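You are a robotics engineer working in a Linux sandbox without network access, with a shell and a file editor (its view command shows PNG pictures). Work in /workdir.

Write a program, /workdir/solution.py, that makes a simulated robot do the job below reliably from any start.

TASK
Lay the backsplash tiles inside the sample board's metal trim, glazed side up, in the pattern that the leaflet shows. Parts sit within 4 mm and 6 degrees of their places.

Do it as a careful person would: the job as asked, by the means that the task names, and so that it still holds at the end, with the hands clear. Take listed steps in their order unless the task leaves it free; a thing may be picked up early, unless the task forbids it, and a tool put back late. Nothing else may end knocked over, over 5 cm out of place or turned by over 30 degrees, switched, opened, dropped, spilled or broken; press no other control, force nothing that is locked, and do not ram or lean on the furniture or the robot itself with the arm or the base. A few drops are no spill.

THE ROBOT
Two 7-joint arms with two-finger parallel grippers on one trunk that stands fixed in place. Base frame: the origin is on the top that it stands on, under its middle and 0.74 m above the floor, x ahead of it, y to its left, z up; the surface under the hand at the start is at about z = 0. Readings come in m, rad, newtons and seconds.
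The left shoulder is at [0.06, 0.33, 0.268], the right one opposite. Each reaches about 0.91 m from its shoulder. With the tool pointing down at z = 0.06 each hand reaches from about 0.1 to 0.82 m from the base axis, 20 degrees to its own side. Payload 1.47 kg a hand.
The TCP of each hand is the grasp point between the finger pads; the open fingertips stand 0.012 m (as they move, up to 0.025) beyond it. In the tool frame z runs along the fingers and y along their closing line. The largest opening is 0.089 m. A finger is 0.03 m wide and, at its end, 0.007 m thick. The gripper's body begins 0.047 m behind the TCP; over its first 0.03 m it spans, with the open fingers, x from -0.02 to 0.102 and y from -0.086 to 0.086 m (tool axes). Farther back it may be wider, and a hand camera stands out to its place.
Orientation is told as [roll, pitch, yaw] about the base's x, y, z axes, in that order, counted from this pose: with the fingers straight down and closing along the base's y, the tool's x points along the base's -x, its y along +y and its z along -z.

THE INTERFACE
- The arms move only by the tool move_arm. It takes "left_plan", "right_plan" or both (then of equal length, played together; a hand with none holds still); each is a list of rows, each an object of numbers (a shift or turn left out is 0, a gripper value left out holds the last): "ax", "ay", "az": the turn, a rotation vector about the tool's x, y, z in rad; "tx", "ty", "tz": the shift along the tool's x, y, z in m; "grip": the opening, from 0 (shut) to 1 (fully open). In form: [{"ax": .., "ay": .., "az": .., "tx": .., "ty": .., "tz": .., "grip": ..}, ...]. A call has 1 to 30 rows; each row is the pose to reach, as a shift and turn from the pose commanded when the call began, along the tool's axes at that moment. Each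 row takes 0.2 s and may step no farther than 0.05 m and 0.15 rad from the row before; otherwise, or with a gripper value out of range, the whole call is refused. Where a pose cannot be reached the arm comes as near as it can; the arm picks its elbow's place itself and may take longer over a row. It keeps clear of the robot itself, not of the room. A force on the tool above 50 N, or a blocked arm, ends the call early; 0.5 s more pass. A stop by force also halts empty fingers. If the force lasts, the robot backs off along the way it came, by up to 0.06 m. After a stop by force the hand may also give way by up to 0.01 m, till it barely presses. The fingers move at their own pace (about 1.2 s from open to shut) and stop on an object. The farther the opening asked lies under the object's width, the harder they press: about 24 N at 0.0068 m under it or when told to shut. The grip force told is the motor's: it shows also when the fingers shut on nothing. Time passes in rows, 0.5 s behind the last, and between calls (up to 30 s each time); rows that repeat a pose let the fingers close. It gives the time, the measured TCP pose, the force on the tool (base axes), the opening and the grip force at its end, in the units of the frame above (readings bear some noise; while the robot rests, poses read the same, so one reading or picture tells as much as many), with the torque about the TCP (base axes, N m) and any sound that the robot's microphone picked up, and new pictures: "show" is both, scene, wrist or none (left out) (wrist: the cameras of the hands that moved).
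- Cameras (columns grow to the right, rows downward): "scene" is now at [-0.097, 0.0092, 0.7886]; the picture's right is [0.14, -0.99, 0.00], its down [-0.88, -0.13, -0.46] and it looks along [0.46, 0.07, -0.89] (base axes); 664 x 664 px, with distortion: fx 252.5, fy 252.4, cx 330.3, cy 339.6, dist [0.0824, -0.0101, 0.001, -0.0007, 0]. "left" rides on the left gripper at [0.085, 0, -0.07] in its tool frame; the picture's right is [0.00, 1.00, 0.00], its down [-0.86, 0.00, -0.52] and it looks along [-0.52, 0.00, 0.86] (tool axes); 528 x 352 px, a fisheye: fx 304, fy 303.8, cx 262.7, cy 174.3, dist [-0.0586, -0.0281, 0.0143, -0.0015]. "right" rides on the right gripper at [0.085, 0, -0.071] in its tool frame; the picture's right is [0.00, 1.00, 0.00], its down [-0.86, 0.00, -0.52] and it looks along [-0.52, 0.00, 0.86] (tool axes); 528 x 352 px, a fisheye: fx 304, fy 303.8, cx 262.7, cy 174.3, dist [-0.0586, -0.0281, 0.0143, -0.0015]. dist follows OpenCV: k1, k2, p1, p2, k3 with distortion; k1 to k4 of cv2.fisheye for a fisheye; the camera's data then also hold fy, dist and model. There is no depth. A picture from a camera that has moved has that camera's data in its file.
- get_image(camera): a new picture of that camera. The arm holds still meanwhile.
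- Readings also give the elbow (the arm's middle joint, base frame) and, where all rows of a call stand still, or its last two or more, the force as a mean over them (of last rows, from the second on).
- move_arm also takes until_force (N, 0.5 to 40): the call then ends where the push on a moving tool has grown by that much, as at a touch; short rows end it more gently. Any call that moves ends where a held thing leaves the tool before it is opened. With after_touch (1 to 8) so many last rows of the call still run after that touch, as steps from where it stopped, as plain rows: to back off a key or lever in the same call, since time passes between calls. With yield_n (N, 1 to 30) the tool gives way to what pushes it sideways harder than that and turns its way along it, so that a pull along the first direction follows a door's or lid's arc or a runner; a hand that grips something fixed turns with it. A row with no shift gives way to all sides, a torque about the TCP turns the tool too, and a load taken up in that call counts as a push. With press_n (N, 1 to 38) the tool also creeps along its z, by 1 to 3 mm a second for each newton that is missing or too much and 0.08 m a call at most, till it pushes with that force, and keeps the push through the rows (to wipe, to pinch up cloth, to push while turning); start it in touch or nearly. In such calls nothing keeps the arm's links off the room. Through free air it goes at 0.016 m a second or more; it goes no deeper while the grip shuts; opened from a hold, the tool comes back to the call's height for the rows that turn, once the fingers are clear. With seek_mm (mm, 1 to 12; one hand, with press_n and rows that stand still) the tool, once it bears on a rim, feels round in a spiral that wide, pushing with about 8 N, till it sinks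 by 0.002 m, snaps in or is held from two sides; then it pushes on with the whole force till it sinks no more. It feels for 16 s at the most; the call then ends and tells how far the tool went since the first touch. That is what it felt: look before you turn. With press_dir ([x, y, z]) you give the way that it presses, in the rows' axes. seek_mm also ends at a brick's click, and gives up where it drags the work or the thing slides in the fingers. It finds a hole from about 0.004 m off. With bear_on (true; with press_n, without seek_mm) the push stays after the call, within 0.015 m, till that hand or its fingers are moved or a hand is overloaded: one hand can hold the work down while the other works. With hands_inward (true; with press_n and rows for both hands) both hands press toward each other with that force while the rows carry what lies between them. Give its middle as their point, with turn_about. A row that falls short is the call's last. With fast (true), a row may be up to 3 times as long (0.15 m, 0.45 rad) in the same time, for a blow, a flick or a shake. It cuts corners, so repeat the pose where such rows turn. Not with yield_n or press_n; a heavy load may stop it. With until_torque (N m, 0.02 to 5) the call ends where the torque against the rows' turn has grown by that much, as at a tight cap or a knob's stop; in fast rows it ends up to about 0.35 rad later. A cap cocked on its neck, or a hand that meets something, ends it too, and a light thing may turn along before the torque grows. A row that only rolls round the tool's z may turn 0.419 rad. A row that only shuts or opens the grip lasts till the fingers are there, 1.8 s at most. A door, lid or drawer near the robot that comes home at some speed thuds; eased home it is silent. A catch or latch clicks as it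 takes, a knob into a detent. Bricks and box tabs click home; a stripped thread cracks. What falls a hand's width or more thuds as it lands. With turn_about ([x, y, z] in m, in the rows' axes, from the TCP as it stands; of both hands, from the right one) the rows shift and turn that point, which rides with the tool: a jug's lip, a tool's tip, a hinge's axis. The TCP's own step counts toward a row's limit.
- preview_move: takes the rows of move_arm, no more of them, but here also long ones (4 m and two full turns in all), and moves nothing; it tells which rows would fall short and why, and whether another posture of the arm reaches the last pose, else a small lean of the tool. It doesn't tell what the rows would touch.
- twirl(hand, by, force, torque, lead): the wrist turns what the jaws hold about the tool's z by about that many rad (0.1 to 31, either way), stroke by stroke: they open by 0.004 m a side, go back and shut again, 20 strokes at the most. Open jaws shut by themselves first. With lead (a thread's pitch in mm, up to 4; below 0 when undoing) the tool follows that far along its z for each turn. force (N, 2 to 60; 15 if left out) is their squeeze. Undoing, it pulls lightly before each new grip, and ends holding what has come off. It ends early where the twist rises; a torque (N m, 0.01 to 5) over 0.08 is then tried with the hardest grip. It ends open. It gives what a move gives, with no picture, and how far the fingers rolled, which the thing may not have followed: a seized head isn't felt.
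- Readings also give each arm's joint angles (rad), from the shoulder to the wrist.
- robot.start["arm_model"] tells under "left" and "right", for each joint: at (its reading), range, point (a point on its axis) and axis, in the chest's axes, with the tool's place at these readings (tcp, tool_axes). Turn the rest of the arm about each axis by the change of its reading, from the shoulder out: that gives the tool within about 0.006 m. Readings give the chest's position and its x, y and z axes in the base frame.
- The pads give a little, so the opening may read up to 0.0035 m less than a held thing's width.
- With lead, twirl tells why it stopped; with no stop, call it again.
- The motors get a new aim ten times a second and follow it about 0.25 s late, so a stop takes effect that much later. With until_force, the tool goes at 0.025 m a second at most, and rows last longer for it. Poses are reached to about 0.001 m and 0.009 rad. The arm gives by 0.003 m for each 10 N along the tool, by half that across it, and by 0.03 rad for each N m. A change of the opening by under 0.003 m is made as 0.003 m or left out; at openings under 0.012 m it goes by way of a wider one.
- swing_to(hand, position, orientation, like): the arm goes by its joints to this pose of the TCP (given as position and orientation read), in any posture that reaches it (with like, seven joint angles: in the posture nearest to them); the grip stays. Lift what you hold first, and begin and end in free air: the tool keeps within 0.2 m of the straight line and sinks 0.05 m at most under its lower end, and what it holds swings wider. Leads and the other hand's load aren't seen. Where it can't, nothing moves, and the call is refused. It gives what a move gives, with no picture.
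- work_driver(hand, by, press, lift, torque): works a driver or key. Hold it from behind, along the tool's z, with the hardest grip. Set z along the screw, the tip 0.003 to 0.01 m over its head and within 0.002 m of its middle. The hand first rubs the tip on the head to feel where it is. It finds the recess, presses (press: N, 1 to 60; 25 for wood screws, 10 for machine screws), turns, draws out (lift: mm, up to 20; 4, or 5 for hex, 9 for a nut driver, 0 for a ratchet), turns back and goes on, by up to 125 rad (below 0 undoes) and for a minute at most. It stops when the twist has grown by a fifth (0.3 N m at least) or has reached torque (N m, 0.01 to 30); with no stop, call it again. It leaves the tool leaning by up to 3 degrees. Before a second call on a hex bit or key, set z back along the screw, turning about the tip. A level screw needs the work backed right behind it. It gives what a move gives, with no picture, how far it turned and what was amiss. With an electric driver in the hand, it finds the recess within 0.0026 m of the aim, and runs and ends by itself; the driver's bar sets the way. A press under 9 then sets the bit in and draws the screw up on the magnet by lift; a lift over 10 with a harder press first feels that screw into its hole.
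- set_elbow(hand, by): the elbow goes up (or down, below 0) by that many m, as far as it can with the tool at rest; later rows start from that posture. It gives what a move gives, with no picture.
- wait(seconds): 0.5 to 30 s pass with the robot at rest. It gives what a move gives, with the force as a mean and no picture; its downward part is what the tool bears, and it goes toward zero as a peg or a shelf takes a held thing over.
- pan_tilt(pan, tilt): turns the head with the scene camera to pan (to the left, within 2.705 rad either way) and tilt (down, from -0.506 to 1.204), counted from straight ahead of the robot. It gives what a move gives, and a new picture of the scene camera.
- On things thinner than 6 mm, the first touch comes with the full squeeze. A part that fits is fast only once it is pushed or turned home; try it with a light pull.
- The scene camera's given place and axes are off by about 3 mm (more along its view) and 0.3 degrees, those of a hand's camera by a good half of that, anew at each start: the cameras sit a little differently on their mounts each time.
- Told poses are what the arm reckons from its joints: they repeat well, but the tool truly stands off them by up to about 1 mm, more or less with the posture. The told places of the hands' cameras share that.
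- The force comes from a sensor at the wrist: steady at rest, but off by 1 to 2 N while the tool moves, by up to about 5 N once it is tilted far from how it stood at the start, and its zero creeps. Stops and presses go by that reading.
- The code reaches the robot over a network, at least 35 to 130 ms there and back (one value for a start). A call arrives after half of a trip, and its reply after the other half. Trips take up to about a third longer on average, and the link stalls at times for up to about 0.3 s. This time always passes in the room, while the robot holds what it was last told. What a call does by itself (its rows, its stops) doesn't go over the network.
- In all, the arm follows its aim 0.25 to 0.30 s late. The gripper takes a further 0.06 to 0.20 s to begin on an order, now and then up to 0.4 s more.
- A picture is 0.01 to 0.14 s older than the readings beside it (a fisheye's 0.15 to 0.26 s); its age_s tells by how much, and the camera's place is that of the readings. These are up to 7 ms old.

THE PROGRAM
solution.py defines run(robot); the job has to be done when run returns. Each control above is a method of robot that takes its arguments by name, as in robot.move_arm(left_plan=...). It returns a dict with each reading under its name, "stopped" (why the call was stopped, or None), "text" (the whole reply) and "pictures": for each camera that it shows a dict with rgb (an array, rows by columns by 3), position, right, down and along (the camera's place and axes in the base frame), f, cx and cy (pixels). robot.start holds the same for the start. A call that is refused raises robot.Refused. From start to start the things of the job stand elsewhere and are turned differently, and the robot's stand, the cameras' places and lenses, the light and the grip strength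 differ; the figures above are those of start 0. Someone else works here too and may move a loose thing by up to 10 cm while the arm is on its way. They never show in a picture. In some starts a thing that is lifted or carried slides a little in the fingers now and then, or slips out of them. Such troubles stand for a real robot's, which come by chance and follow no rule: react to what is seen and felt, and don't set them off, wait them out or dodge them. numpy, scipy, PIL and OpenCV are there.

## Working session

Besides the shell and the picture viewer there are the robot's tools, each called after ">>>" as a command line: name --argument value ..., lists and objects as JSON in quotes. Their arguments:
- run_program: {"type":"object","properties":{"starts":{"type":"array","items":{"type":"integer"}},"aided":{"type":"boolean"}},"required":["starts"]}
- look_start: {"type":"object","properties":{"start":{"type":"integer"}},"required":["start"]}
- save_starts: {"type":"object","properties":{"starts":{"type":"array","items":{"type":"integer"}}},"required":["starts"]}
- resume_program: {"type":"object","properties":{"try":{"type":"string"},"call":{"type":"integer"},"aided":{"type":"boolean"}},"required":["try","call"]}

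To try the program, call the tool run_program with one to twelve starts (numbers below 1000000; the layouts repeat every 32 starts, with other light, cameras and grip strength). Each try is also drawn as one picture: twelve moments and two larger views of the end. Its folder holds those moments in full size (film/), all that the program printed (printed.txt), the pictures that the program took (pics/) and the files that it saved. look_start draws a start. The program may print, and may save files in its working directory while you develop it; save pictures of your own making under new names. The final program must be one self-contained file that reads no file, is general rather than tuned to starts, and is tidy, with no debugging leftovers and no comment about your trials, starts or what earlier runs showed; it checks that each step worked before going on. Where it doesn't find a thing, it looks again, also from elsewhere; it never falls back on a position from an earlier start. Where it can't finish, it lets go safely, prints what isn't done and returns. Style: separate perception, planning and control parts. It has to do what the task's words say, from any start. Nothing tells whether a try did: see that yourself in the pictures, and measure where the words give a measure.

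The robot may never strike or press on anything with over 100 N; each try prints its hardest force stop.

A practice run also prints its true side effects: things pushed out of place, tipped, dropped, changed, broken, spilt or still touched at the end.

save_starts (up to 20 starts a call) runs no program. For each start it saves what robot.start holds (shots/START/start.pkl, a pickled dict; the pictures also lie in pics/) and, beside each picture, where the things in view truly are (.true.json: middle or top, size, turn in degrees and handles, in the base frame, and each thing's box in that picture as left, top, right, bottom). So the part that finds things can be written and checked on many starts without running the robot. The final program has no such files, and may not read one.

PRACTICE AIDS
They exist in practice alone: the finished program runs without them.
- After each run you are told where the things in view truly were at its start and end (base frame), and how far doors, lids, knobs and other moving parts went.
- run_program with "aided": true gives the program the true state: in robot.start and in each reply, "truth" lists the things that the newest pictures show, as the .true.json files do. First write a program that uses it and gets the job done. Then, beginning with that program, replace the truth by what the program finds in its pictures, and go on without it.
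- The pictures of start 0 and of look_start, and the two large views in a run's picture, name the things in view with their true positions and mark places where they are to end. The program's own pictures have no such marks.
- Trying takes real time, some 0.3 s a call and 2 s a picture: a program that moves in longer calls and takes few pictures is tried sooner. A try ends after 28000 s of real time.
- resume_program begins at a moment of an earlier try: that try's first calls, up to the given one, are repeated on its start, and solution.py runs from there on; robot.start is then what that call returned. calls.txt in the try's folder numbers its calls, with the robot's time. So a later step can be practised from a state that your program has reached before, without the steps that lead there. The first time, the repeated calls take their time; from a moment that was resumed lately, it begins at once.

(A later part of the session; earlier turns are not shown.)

View /workdir/pics/z.png

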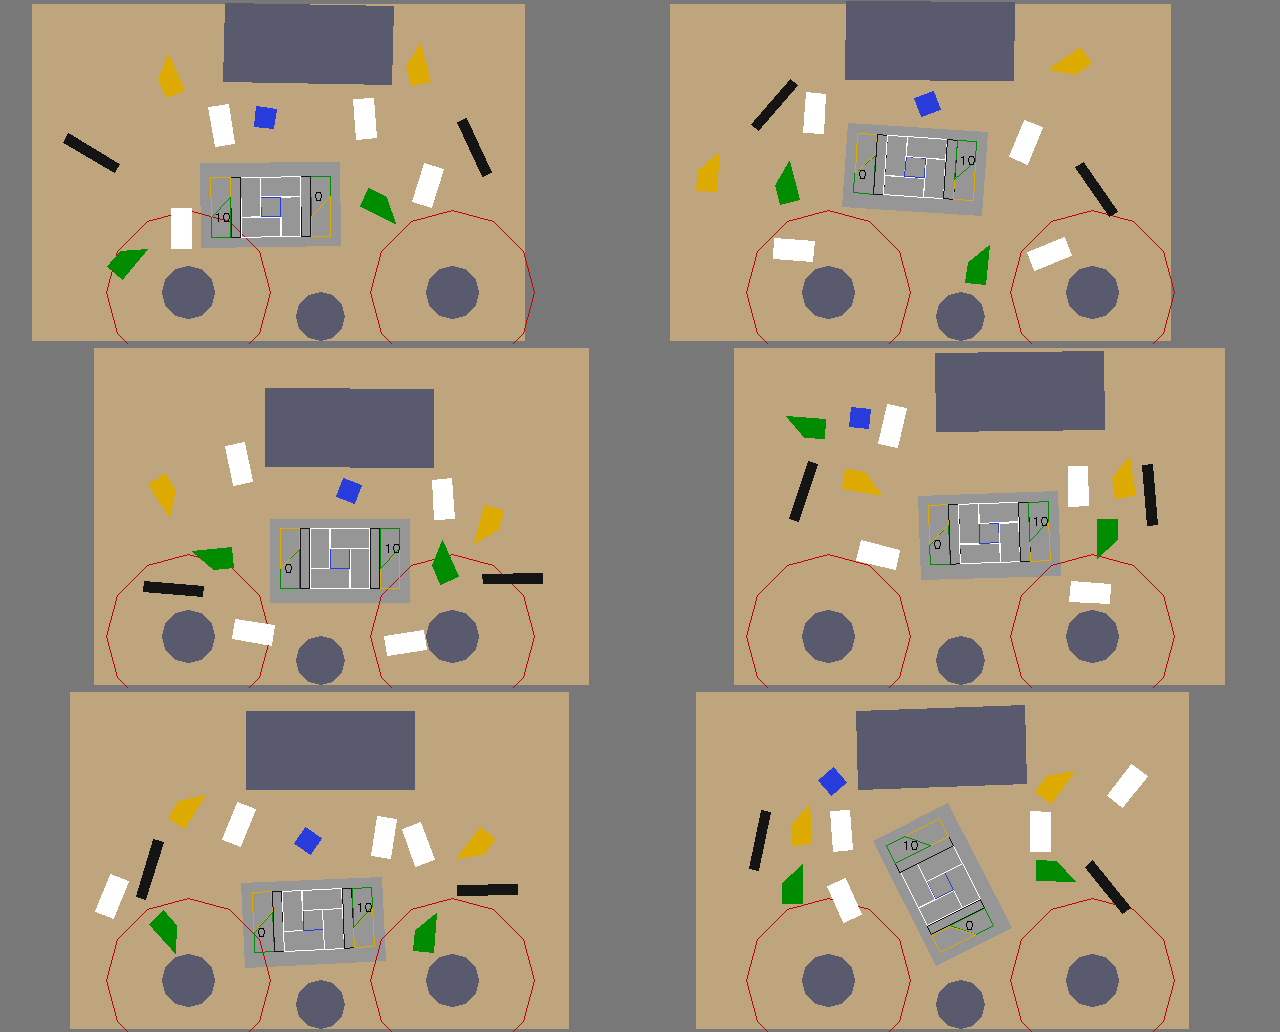

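```bash
cd /workdir; ls; ls dev; wc -l dev/p[0-9]*.py; cat dev/build.sh
```

```text
dev
keep
pics
runs
shots
solution.py
start0
base.py
build.sh
cam.py
col.py
ed.py
gd.py
j.py
kin.py
mp.py
p1_model.py
p2a_core.py
p2b_find.py
p2c_close.py
p3a_paths.py
p3b_steps.py
p4a_arm.py
p4b_job.py
rp.py
sheet.py
sol.py
sw.py
t1.py
t10.py
t11.py
t12.py
t13.py
t14.py
t2.py
t3.py
t4.py
t5.py
t6.py
t7.py
t8.py
t9.py
tl.py
tr.py
truth.py
x_gather.py
x_log.py
  278 dev/p1_model.py
  301 dev/p2a_core.py
  235 dev/p2b_find.py
   76 dev/p2c_close.py
  144 dev/p3a_paths.py
  274 dev/p3b_steps.py
  130 dev/p4a_arm.py
  473 dev/p4b_job.py
 1911 total
#!/bin/bash
# build.sh: sol.py only; build.sh dev: solution.py with the dev log; build.sh go: final solution.py
cd /workdir/dev; cat p[0-9]*.py > sol.py
[ "$1" = "go" ] && cp sol.py ../solution.py
[ "$1" = "dev" ] && cat sol.py x_log.py $2 > ../solution.py
python3 -m pyflakes sol.py 2>/dev/null; python3 -c "import sol"
```

```bash
cd /workdir; cat dev/p1_model.py dev/p2a_core.py
```

```text
"""Lays the backsplash tiles into the sample board, in the leaflet's pattern and order.

Parts: the job's geometry, perception (pictures to poses), planning (poses to
grasps and paths) and control (moving the arms and checking each step).
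Lengths are in m, angles in rad, poses are 4 x 4 matrices in the base frame.
"""
from collections import namedtuple
from dataclasses import dataclass, field, replace

import cv2
import numpy as np
from scipy.ndimage import gaussian_filter1d, map_coordinates
from scipy.optimize import linprog
from scipy.spatial.transform import Rotation
from scipy.special import expit

# ----------------------------------------------------------------------------
# Geometry of the job and of the robot
# ----------------------------------------------------------------------------


def box(x0, y0, x1, y1):
    return np.array([[x0, y0], [x1, y0], [x1, y1], [x0, y1]])


# A tile's frame lies on its glazed face, with y along its length.
THICKNESS = 0.012
GLAZE_DEPTH = 0.009
EASED_BY = (0.0003, 0.0008)
ANGLED = np.array([[-0.0245, -0.0491], [0.0245, -0.0491], [0.0245, 0.0491], [-0.0245, 0.0001]])
Kind = namedtuple("Kind", "outline middle width grips symmetry")
KINDS = {
    "green": Kind(ANGLED, (0.0027, -0.0109), 0.049, (-0.016, -0.026), 1),
    "yellow": Kind(ANGLED, (0.0027, -0.0109), 0.049, (-0.016, -0.026), 1),
    "liner": Kind(box(-0.012, -0.0745, 0.012, 0.0745), (0, 0), 0.024, (0, 0.015, -0.015, 0.03, -0.03), 2),
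    "white": Kind(box(-0.0245, -0.0495, 0.0245, 0.0495), (0, 0), 0.049, (0, 0.012, -0.012, 0.024, -0.024), 2),
    "flower": Kind(box(-0.0245, -0.0245, 0.0245, 0.0245), (0, 0), 0.049, (0,), 4),
}

# The board's frame lies on the table under the middle of the trim, the label toward -y.
PLATE = box(-0.1743, -0.1104, 0.1743, 0.0984)
TRIM_INSIDE = box(-0.151, -0.0762, 0.151, 0.0762)
TRIM_OUTSIDE = box(-0.154, -0.0794, 0.154, 0.0794)
TRIM_BARS = [box(-0.154, -0.0794, 0.154, -0.0762), box(-0.154, 0.0762, 0.154, 0.0794),
             box(-0.154, -0.0794, -0.151, 0.0794), box(0.151, -0.0794, 0.154, 0.0794)]
LABEL = box(-0.0798, -0.1047, 0.0798, -0.0867)
PLATE_TOP = 0.020
TRIM_SHOULDER = 0.0277
TRIM_TOP = 0.029
LAID_TOP = PLATE_TOP + THICKNESS

# The leaflet's steps in their order. "snug" is a small shift that saves play for later tiles.
Slot = namedtuple("Slot", "kind x y yaw snug")
PATTERN = [
    Slot("green", -0.125, -0.0254, 0.0, (0.0, -0.0012)),
    Slot("yellow", -0.125, 0.0254, np.pi, (-0.0008, 0.0005)),
    Slot("liner", -0.0875, 0.0, 0.0, (-0.0010, 0.0)),
    Slot("white", -0.050, 0.025, 0.0, (-0.0012, 0.0010)),
    Slot("white", -0.025, -0.050, np.pi / 2, (-0.0012, -0.0008)),
    Slot("flower", 0.0, 0.0, 0.0, (-0.0012, -0.0008)),
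    Slot("white", 0.025, 0.050, np.pi / 2, (-0.0014, 0.0010)),
    Slot("white", 0.050, -0.025, 0.0, (-0.0014, 0.0)),
    Slot("liner", 0.0875, 0.0, 0.0, (-0.0017, 0.0)),
    Slot("yellow", 0.125, -0.0254, 0.0, (0.0007, -0.0012)),
    Slot("green", 0.125, 0.0254, np.pi, (0.0, 0.0)),
]

# The leaflet's frame lies in the middle of its foot: x to the reader's right, y away from them.
LEAFLET_WIDTH = 0.42
LEAFLET_LENGTH = 0.303
LEAFLET_LEAN = np.radians(30)
LEAFLET_PLAN_AT = (0.139, 0.048)
LEAFLET_PLAN_SCALE = 0.315
LEAFLET_DEPTH = 0.195

# Where things are looked for, and the robot's own parts that stand on the table.
SEARCHED = box(-0.06, -0.8, 0.78, 0.8)
MAST_RADIUS = 0.06
ARM_FOOT_RADIUS = 0.066

# How far the fingertips stand beyond the TCP, by opening.
TIP_OPENINGS = [0.0, 0.024, 0.036, 0.049, 0.055, 0.062, 0.076, 0.089]
TIP_REACHES = [0.0244, 0.0252, 0.0245, 0.0231, 0.0220, 0.0207, 0.0169, 0.0122]
FULL_OPENING = 0.089
TOOL_DOWN = np.diag([-1.0, 1.0, -1.0])


def tip_reach(opening):
    return float(np.interp(opening, TIP_OPENINGS, TIP_REACHES))


def frame(position=(0, 0, 0), turn=(0, 0, 0)):
    """The pose with this position and this rotation (a rotation vector or a matrix)."""
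    pose = np.eye(4)
    pose[:3, :3] = turn if np.ndim(turn) == 2 else Rotation.from_rotvec(turn).as_matrix()
    pose[:3, 3] = position
    return pose


def flat(x, y, z=0.0, yaw=0.0):
    return frame((x, y, z), (0, 0, yaw))


def hand_pose(position, heading, lean=(0.0, 0.0, 0.0)):
    """Fingers down and the hand's camera toward the heading, then leant by a rotation vector."""
    return frame(position, lean) @ flat(0, 0, 0, heading + np.pi) @ frame(turn=TOOL_DOWN)


def heading_and_lean(tool):
    axis = np.cross([0, 0, -1.0], tool[:3, 2])
    lean = axis / np.sinc(tilt_of(tool) / np.pi)
    return yaw_of(frame(turn=-lean) @ tool), lean


def turn_between(a, b):
    return Rotation.from_matrix(a[:3, :3].T @ b[:3, :3]).as_rotvec()


def blend(a, b, share):
    return shifted(a @ frame(turn=share * turn_between(a, b)), share * (b[:3, 3] - a[:3, 3]))


def inverse(pose):
    return frame(-pose[:3, :3].T @ pose[:3, 3], pose[:3, :3].T)


def shifted(pose, shift):
    return frame(pose[:3, 3] + shift, pose[:3, :3])


def apply(pose, points):
    return np.asarray(points) @ pose[:3, :3].T + pose[:3, 3]


def at_height(outline, z):
    return np.column_stack([outline, np.full(len(outline), z)])


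def footprint(pose, outline):
    return apply(pose, at_height(outline, 0.0))[:, :2]


def yaw_of(pose):
    return float(np.arctan2(pose[1, 0], pose[0, 0]))


def tilt_of(pose):
    return float(np.arccos(min(1.0, abs(pose[2, 2]))))


def wrap(angle, period=2 * np.pi):
    return (angle + period / 2) % period - period / 2


def distance(a, b):
    return float(np.linalg.norm(a[:2, 3] - b[:2, 3]))


def sides(outline):
    """Start, end and outward normal of each side of a counter-clockwise outline."""
    ends = np.roll(outline, -1, axis=0)
    along = ends - outline
    along /= np.linalg.norm(along, axis=1, keepdims=True)
    return outline, ends, np.column_stack([along[:, 1], -along[:, 0]])


def outside_by(outline, points):
    """How far points lie outside a convex outline (below 0: inside)."""
    starts, _, normals = sides(outline)
    return (points[..., :2] @ normals.T - (starts * normals).sum(axis=1)).max(axis=-1)


def gap_between(a, b, shifts=np.zeros(2)):
    """Width of the best separating strip between convex outlines (below 0: they overlap), a being shifted."""
    def one_way(p, q, moved):
        starts, _, normals = sides(p)
        return ((q @ normals.T).min(axis=0) - (starts * normals).sum(axis=1) + moved @ normals.T).max(axis=-1)
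    return np.maximum(one_way(a, b, -shifts), one_way(b, a, shifts))


def inset(outline, by):
    starts, _, normals = sides(outline)
    levels = (starts * normals).sum(axis=1) - by
    return np.array([np.linalg.solve(normals[[i - 1, i]], levels[[i - 1, i]]) for i in range(len(outline))])


def disc(centre, radius):
    angles = np.arange(12) * np.pi / 6
    return np.asarray(centre) + radius * np.column_stack([np.cos(angles), np.sin(angles)])


def rim_points(outline, step):
    return np.vstack([np.linspace(a, b, int(np.linalg.norm(b - a) / step) + 1, endpoint=False)
                      for a, b, _ in zip(*sides(outline))])


def area_points(outline, step):
    low, high = outline.min(axis=0), outline.max(axis=0)
    low = low + (high - low) % step / 2
    grid = np.mgrid[low[0]:high[0]:step, low[1]:high[1]:step].reshape(2, -1).T
    return grid[outside_by(outline, grid) < 1e-9]


def slot_pose(slot, shift=(0.0, 0.0)):
    return flat(slot.x + shift[0], slot.y + shift[1], LAID_TOP, slot.yaw)


def alike_poses(kind, pose):
    """The poses in which a tile of this kind covers the same place."""
    symmetry = KINDS[kind].symmetry
    return [pose @ flat(0, 0, 0, 2 * np.pi * turn / symmetry) for turn in range(symmetry)]


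def nearest_alike(kind, pose, near):
    return min(alike_poses(kind, pose), key=lambda alike: abs(wrap(yaw_of(alike) - yaw_of(near))))


@dataclass(eq=False)
class Tile:
    """A tile, with the holds and the number of drags that were tried on it."""
    kind: str
    pose: np.ndarray
    quality: float = 1.0
    holds: list = field(default_factory=list)
    drags: int = 0

    @property
    def outline(self):
        return footprint(self.pose, KINDS[self.kind].outline)

    @property
    def corners(self):
        outline = KINDS[self.kind].outline
        return apply(self.pose, np.vstack([at_height(outline, 0.0), at_height(outline, -THICKNESS)]))

    @property
    def top(self):
        return float(self.corners[:, 2].max())


Solid = namedtuple("Solid", "outline top")


@dataclass
class Scene:
    """What is known to stand on the table. "laid" holds the laid tiles' poses on the board, by slot."""
    board: np.ndarray
    leaflet: np.ndarray
    table: np.ndarray
    feet: list
    loose: list = field(default_factory=list)
    laid: dict = field(default_factory=dict)

    def laid_tiles(self):
        return [Tile(PATTERN[index].kind, self.board @ pose) for index, pose in self.laid.items()]

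    def laid_outlines(self, without=None):
        """The laid tiles' outlines in the board's frame."""
        return [Tile(PATTERN[index].kind, pose).outline for index, pose in self.laid.items() if index != without]

    def supports(self, without=None):
        """What a tile can lie on, apart from the table."""
        return ([Solid(footprint(self.board, PLATE), PLATE_TOP)]
                + [Solid(footprint(self.board, bar), TRIM_TOP) for bar in TRIM_BARS]
                + [Solid(tile.outline, tile.top) for tile in self.laid_tiles() + self.loose if tile is not without])

    def uprights(self):
        stand = footprint(self.leaflet, box(-LEAFLET_WIDTH / 2, 0, LEAFLET_WIDTH / 2, LEAFLET_DEPTH))
        outlines = [stand, disc((0, 0), MAST_RADIUS), *(disc(foot, ARM_FOOT_RADIUS) for foot in self.feet)]
        return [Solid(outline, LAID_TOP) for outline in outlines]

    def solids(self, without=None):
        return self.supports(without) + self.uprights()

    def on_board(self, tile):
        return gap_between(tile.outline, footprint(self.board, TRIM_INSIDE)) < 0 and tile.top > PLATE_TOP


# ----------------------------------------------------------------------------
# Perception: pictures and edge fitting
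# ----------------------------------------------------------------------------


SHEET = frame(turn=(np.pi / 2 - LEAFLET_LEAN, 0, 0))


class View:
    """A picture with its camera model and a mask of what hides the table in it."""

    def __init__(self, picture, mount=np.eye(4)):
        self.rgb = np.asarray(picture["rgb"], np.float32)
        axes = np.column_stack([picture[name] for name in ("right", "down", "along")])
        self.told = frame(picture["position"], Rotation.from_matrix(axes).as_matrix())
        self.pose = self.told @ mount
        self.focal = np.array([picture["f"], picture.get("fy", picture["f"])])
        self.centre = np.array([picture["cx"], picture["cy"]])
        self.dist = np.asarray(picture.get("dist", np.zeros(5)), float)
        self.fisheye = picture.get("model") == "fisheye"
        red, green, blue = cv2.split(self.rgb)
        self.channels = [(red + green + blue) / 3, 0.9 * (red - green), 0.9 * (blue - green)]
        self.hidden = np.zeros(self.rgb.shape[:2], np.uint8)
        if self.fisheye:
            rows, columns = np.indices(self.hidden.shape)
            self.hidden[np.hypot(columns - self.centre[0], rows - self.centre[1]) > 292] = 1
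        self.wood = np.zeros(3)

    @property
    def origin(self):
        return self.pose[:3, 3]

    def pixel_size(self, point):
        return float(np.linalg.norm(point - self.origin) / self.focal[0])

    def project(self, points, pose=None):
        x, y, z = np.moveaxis(apply(inverse(self.pose if pose is None else pose), points), -1, 0)
        k = self.dist
        if self.fisheye:
            radius = np.hypot(x, y) + 1e-12
            angle = np.minimum(np.arctan2(radius, z), 1.5)
            a2 = angle * angle
            gain = angle * (1 + a2 * (k[0] + a2 * (k[1] + a2 * (k[2] + a2 * k[3])))) / radius
            u, v = x * gain, y * gain
        else:
            z = np.maximum(z, np.hypot(x, y) / 2.2 + 1e-9)
            x, y = x / z, y / z
            r2 = x * x + y * y
            gain = 1 + r2 * (k[0] + r2 * (k[1] + r2 * k[4]))
            u = x * gain + 2 * k[2] * x * y + k[3] * (r2 + 2 * x * x)
            v = y * gain + k[2] * (r2 + 2 * y * y) + 2 * k[3] * x * y
        return np.stack([u, v], axis=-1) * self.focal + self.centre

    def cover(self, mask, corners, grow=0):
        """Marks the convex body with these corners in a mask."""
        corners = np.asarray(corners)
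        between = np.concatenate([corners[:, None] * t + corners[None] * (1 - t) for t in (0.25, 0.5, 1.0)])
        pixels = self.project(between.reshape(-1, 3)).round().astype(np.int32)
        hull = cv2.convexHull(pixels)
        cv2.fillConvexPoly(mask, hull, 1)
        if grow:
            cv2.polylines(mask, [hull], True, 1, 2 * grow)

    def hide_fingers(self, tool, opening):
        tip, half = tip_reach(opening), opening / 2
        for sign in (-1, 1):
            levels = ((tip, 0.0, 0.008), (tip - 0.06, 0.0, 0.024))
            finger = [(x, sign * (half + y), z) for z, *ys in levels for y in ys for x in (-0.016, 0.016)]
            levels = ((tip - 0.04, half, half + 0.022), (-0.06, min(half, 0.02), half + 0.06))
            link = [(x, sign * y, z) for z, *ys in levels for y in ys for x in (-0.016, 0.018)]
            self.cover(self.hidden, apply(tool, finger), 3)
            self.cover(self.hidden, apply(tool, link), 3)
        self.hidden[-12:] = 1

    def hide_leaflet(self, leaflet):
        for x in np.linspace(-0.5, 0.5, 7)[:-1] * LEAFLET_WIDTH:
            for y in np.linspace(0, 1, 5)[:-1] * LEAFLET_LENGTH:
                patch = apply(leaflet @ SHEET, at_height(box(x, y, x + LEAFLET_WIDTH / 6, y + LEAFLET_LENGTH / 4), 0))
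                if ((patch - self.origin) @ self.pose[:3, 2] > 0.01).all():
                    self.cover(self.hidden, patch)

    def hide_arm(self, bones):
        ball = 0.055 * np.vstack([np.eye(3), -np.eye(3), np.mgrid[-1:2:2, -1:2:2, -1:2:2].reshape(3, -1).T / 3 ** 0.5])
        for a, b in zip(bones, bones[1:]):
            for point in np.linspace(a, b, int(np.linalg.norm(b - a) / 0.04) + 1):
                if (point - self.origin) @ self.pose[:3, 2] > 0.15:
                    self.cover(self.hidden, point + ball)

    def sees(self, pixels, mask=None, border=3):
        mask = self.hidden if mask is None else mask
        height, width = mask.shape
        column, row = np.moveaxis(np.round(pixels).astype(int), -1, 0)
        inside = (column >= border) & (column < width - border) & (row >= border) & (row < height - border)
        return inside & (mask[row.clip(0, height - 1), column.clip(0, width - 1)] == 0)

    def colours(self, points):
        """Lightness, redness and blueness against the table's wood, and which points are in sight."""
        pixels = self.project(points)
        where = pixels.reshape(-1, pixels.shape[-2], 2).astype(np.float32)
        rgb = cv2.remap(cv2.GaussianBlur(self.rgb, (0, 0), 0.7), where, None, cv2.INTER_LINEAR)
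        red, green, blue = np.moveaxis(np.log(rgb + 4).reshape(*pixels.shape[:-1], 3), -1, 0)
        colour = np.stack([(red + green + blue) / 3, red - green, blue - green], axis=-1)
        return (colour - self.wood).astype(np.float32), self.sees(pixels)


# A straight edge of a model. "inward" points across it into the face that it bounds, "facing" is
# the normal of a wall that must be in sight, "brighter" is +1 or -1 where the face's shade is known.
Edge = namedtuple("Edge", "start end inward facing brighter weight")
Fit = namedtuple("Fit", "pose mount support quality spread")


def outline_edges(outline, z, brighter=0, weight=1.0, hole=False):
    return [Edge(np.append(a, z), np.append(b, z), np.append(n if hole else -n, 0), None, brighter, weight)
            for a, b, n in zip(*sides(outline))]


def wall_edges(outline, z, weight, hole=False):
    return [Edge(np.append(a, z), np.append(b, z), np.array([0, 0, 1.0]), np.append(-n if hole else n, 0),
                 -1 if hole else 0, weight) for a, b, n in zip(*sides(outline))]


def face_edges(kind, brighter, pose=np.eye(4)):
    return outline_edges(footprint(pose, inset(KINDS[kind].outline, EASED_BY[0])), pose[2, 3] - EASED_BY[1], brighter)


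def tile_edges(kind):
    outline = KINDS[kind].outline
    walls = wall_edges(outline, -GLAZE_DEPTH, 0.5) + wall_edges(outline, -THICKNESS, 0.3)
    return face_edges(kind, {"white": 1, "liner": -1}.get(kind, 0)) + walls


BOARD_EDGES = (outline_edges(TRIM_INSIDE, TRIM_SHOULDER, 1, hole=True)
               + outline_edges(TRIM_OUTSIDE, TRIM_SHOULDER, 1, 0.6)
               + outline_edges(PLATE, PLATE_TOP - 0.0005) + outline_edges(LABEL, PLATE_TOP + 0.0006)
               + wall_edges(TRIM_INSIDE, PLATE_TOP, 0.3, hole=True))
BOARD_EDGES[14] = BOARD_EDGES[14]._replace(facing=np.array([0, -0.87, 0.5]))
LEAFLET_EDGES = [edge._replace(start=apply(SHEET, edge.start), end=apply(SHEET, edge.end),
                               inward=apply(SHEET, edge.inward))
                 for edge in outline_edges(box(-LEAFLET_WIDTH / 2, 0, LEAFLET_WIDTH / 2, LEAFLET_LENGTH), 0.0, 1)]


class EdgeSamples:
    """Points along a model's edges in one view, each with the picture's steps across it."""

    STEP = 0.5

    def __init__(self, view, camera, mask, edges, pose, window):
        self.view = view
        eye = apply(inverse(pose), camera[:3, 3])
        rows = []
        for number, edge in edges:
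            if edge.facing is not None and (eye - edge.start) @ edge.facing < 0.002:
                continue
            length = np.linalg.norm(edge.end - edge.start)
            spacing = 7 * np.linalg.norm(eye - (edge.start + edge.end) / 2) / view.focal[0]
            count = int(np.clip(length / spacing, 3, 40))
            along = (edge.end - edge.start) / length
            rows += [(*(edge.start + along * s), *along, *edge.inward, number, edge.brighter, edge.weight)
                     for s in (np.arange(count) + 1.0) * length / (count + 1)]
        rows = np.array(rows).reshape(-1, 12)
        self.tried = rows[:, 9].astype(int)
        pixels, ahead, inside = (view.project(apply(pose, rows[:, :3] + 1e-4 * d), camera)
                                 for d in (0.0, rows[:, 3:6], rows[:, 6:9]))
        tangent = (ahead - pixels) / (np.linalg.norm(ahead - pixels, axis=1, keepdims=True) + 1e-12)
        normal = tangent[:, ::-1] * [1, -1]
        normal *= np.where(((inside - pixels) * normal).sum(axis=1, keepdims=True) < 0, -1, 1)
        keep = view.sees(pixels, mask, border=4)
        rows, tangent = rows[keep], tangent[keep]
        self.points, self.pixels, self.normal = rows[:, :3], pixels[keep], normal[keep]
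        self.edge, self.weight = rows[:, 9].astype(int), rows[:, 11]
        self.offsets, self.strengths = self._steps(tangent, rows[:, 10], window)

    def _steps(self, tangent, brighter, window):
        across = np.arange(-window - 3, window + 3.01, self.STEP)
        grid = (self.pixels[:, None, None] + across[None, :, None, None] * self.normal[:, None, None]
                + np.arange(-3, 3.1)[None, None, :, None] * tangent[:, None, None])
        profiles = np.array([map_coordinates(channel, [grid[..., 1], grid[..., 0]], order=1, mode="nearest")
                             for channel in self.view.channels]).mean(axis=-1)
        slopes = gaussian_filter1d(profiles, 0.6 / self.STEP, axis=-1, order=1) / self.STEP
        size = np.sqrt((slopes ** 2).sum(axis=0))
        before, peak, after = size[:, :-2], size[:, 1:-1], size[:, 2:]
        offsets = across[1:-1] + self.STEP * 0.5 * (before - after) / np.minimum(before - 2 * peak + after, -1e-6)
        contrast = peak / (profiles[0][:, 1:-1] + 30)
        contrast *= np.where(slopes[0][:, 1:-1] * brighter[:, None] < -0.5 * peak, 0.3, 1.0)
        strengths = contrast ** 2 / (contrast ** 2 + 0.028 ** 2) * (1 + contrast.clip(0, 0.2)) / 1.2
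        strengths *= (peak > before) & (peak >= after)
        best = np.argsort(-strengths, axis=1)[:, :int(3 + window / 2)]
        return np.take_along_axis(offsets, best, 1), np.take_along_axis(strengths, best, 1)

    def shifts(self, pose, camera):
        """How far the points move across their edges, in pixels, under other poses."""
        return ((self.view.project(apply(pose, self.points), camera) - self.pixels) * self.normal).sum(axis=1)

    def match(self, shifts, width):
        """For shifted points: how well each meets a step, and how far off that step is."""
        misses = self.offsets - shifts[:, None]
        scores = self.strengths * np.exp(-0.5 * (misses / width) ** 2)
        best = scores.argmax(axis=1)[:, None]
        return np.take_along_axis(scores, best, 1)[:, 0], np.take_along_axis(misses, best, 1)[:, 0]


class EdgeFitter:
    """Fits a model's pose, and on request the camera's mount, to the edges in some views.

    The twelve parameters are a shift and a turn of the model, then of the camera, each in its own
    frame. "sigma" tells how well each is known beforehand; 0 keeps it fixed.
    """

    def __init__(self, views, edges, pose, sigma, blockers=()):
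        self.edges, self.start, self.parts = [], pose, []
        self.sigma = np.pad(np.asarray(sigma, float), (0, 12 - len(sigma)))
        self.values = np.zeros(12)
        self.add(views, edges, blockers)

    def add(self, views, edges, blockers):
        """Adds edges to the model. They aren't looked for behind the blockers, which are given by their corners."""
        for view in views:
            mask = view.hidden.copy()
            for corners in blockers:
                view.cover(mask, corners, 2)
            self.parts.append((view, mask, list(enumerate(edges, len(self.edges)))))
        self.edges += edges
        return self

    def _poses(self, values):
        return self.start @ frame(values[:3], values[3:6]), frame(values[6:9], values[9:])

    def _sample(self, window):
        pose, mount = self._poses(self.values)
        return [EdgeSamples(view, view.pose @ mount, mask, edges, pose, window) for view, mask, edges in self.parts]

    def _shifts(self, samples, values):
        pose, mount = self._poses(values)
        return [s.shifts(pose, s.view.pose @ mount) for s in samples]

    def _jacobian(self, samples, free):
        here = np.concatenate(self._shifts(samples, self.values))
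        return np.column_stack([(np.concatenate(self._shifts(samples, self.values + 1e-5 * np.eye(12)[i])) - here)
                                / 1e-5 for i in free])

    def search(self, reach):
        """Tries a grid of poses within the reach of up to three parameters, coarse to fine."""
        free = np.flatnonzero(reach)
        reach = np.asarray(reach, float)[free]
        for _ in range(4):
            samples = self._sample(1)
            if sum(len(s.points) for s in samples) < 6:
                break
            jacobian = self._jacobian(samples, free)
            travel = np.percentile(np.abs(jacobian), 85, axis=0) * reach
            counts = np.ceil(travel / 0.9).clip(1, 8).astype(int)
            width = max(0.9, float((travel / counts).max()) * 0.8)
            window = int(min(40, np.abs(jacobian * reach).sum(axis=1).max() + 2))
            samples = self._sample(window)
            bins = np.arange(-window, window + 0.01, 0.5)
            table = np.vstack([(s.strengths[:, None] * np.exp(-0.5 * (
                (s.offsets[:, None] - bins[None, :, None]) / width) ** 2)).max(axis=2) * s.weight[:, None]
                for s in samples]).astype(np.float32)
            grid = np.stack(np.meshgrid(*[np.linspace(-r, r, 2 * n + 1) for r, n in zip(reach, counts)]), -1)
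            grid = grid.reshape(-1, len(free))
            index = np.rint((grid @ jacobian.T + window) * 2).astype(int).clip(0, len(bins) - 1)
            scores = table[np.arange(len(table)), index].sum(axis=1)
            scores *= 1 - 0.02 * ((grid / reach) ** 2).sum(axis=1)
            self.values[free] += grid[scores.argmax()]
            if width <= 1.0:
                break
            reach = reach / counts * 1.5
        return self

    def refine(self, widths=(1.5, 1.0, 0.7)):
        """Robust least squares on the nearest steps."""
        free = np.flatnonzero(self.sigma)
        prior = np.diag(self.sigma[free] ** -2)
        information = prior
        for width in widths:
            samples = self._sample(int(2 * width) + 2)
            jacobian = self._jacobian(samples, free)
            for _ in range(4):
                matches = [s.match(d, width) for s, d in zip(samples, self._shifts(samples, self.values))]
                scores, misses = np.concatenate(matches, axis=1)
                weights = scores * np.concatenate([s.weight for s in samples]) / 0.8 ** 2
                information = jacobian.T @ (jacobian * weights[:, None]) + prior
                self.values[free] += np.linalg.solve(
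                    information, jacobian.T @ (weights * misses) - prior @ self.values[free])
        return self._result(samples, free, information)

    def _result(self, samples, free, information):
        scores = np.concatenate([s.match(d, 1.0)[0] for s, d in zip(samples, self._shifts(samples, self.values))])
        edge = np.concatenate([s.edge for s in samples])
        weight = np.concatenate([s.weight for s in samples])
        seen = np.bincount(edge, minlength=len(self.edges))
        support = np.bincount(edge, scores, len(self.edges)) / np.maximum(seen, 1)
        tried = np.bincount(np.concatenate([s.tried for s in samples]), minlength=len(self.edges))
        support[seen < np.maximum(2, 0.15 * tried)] = np.nan
        main = weight >= 0.6
        spread = np.zeros(12)
        spread[free] = np.sqrt(np.diag(np.linalg.inv(information)))
        quality = float(scores[main].mean()) if main.sum() >= 6 else 0.0
        return Fit(*self._poses(self.values), support, quality, spread)
```

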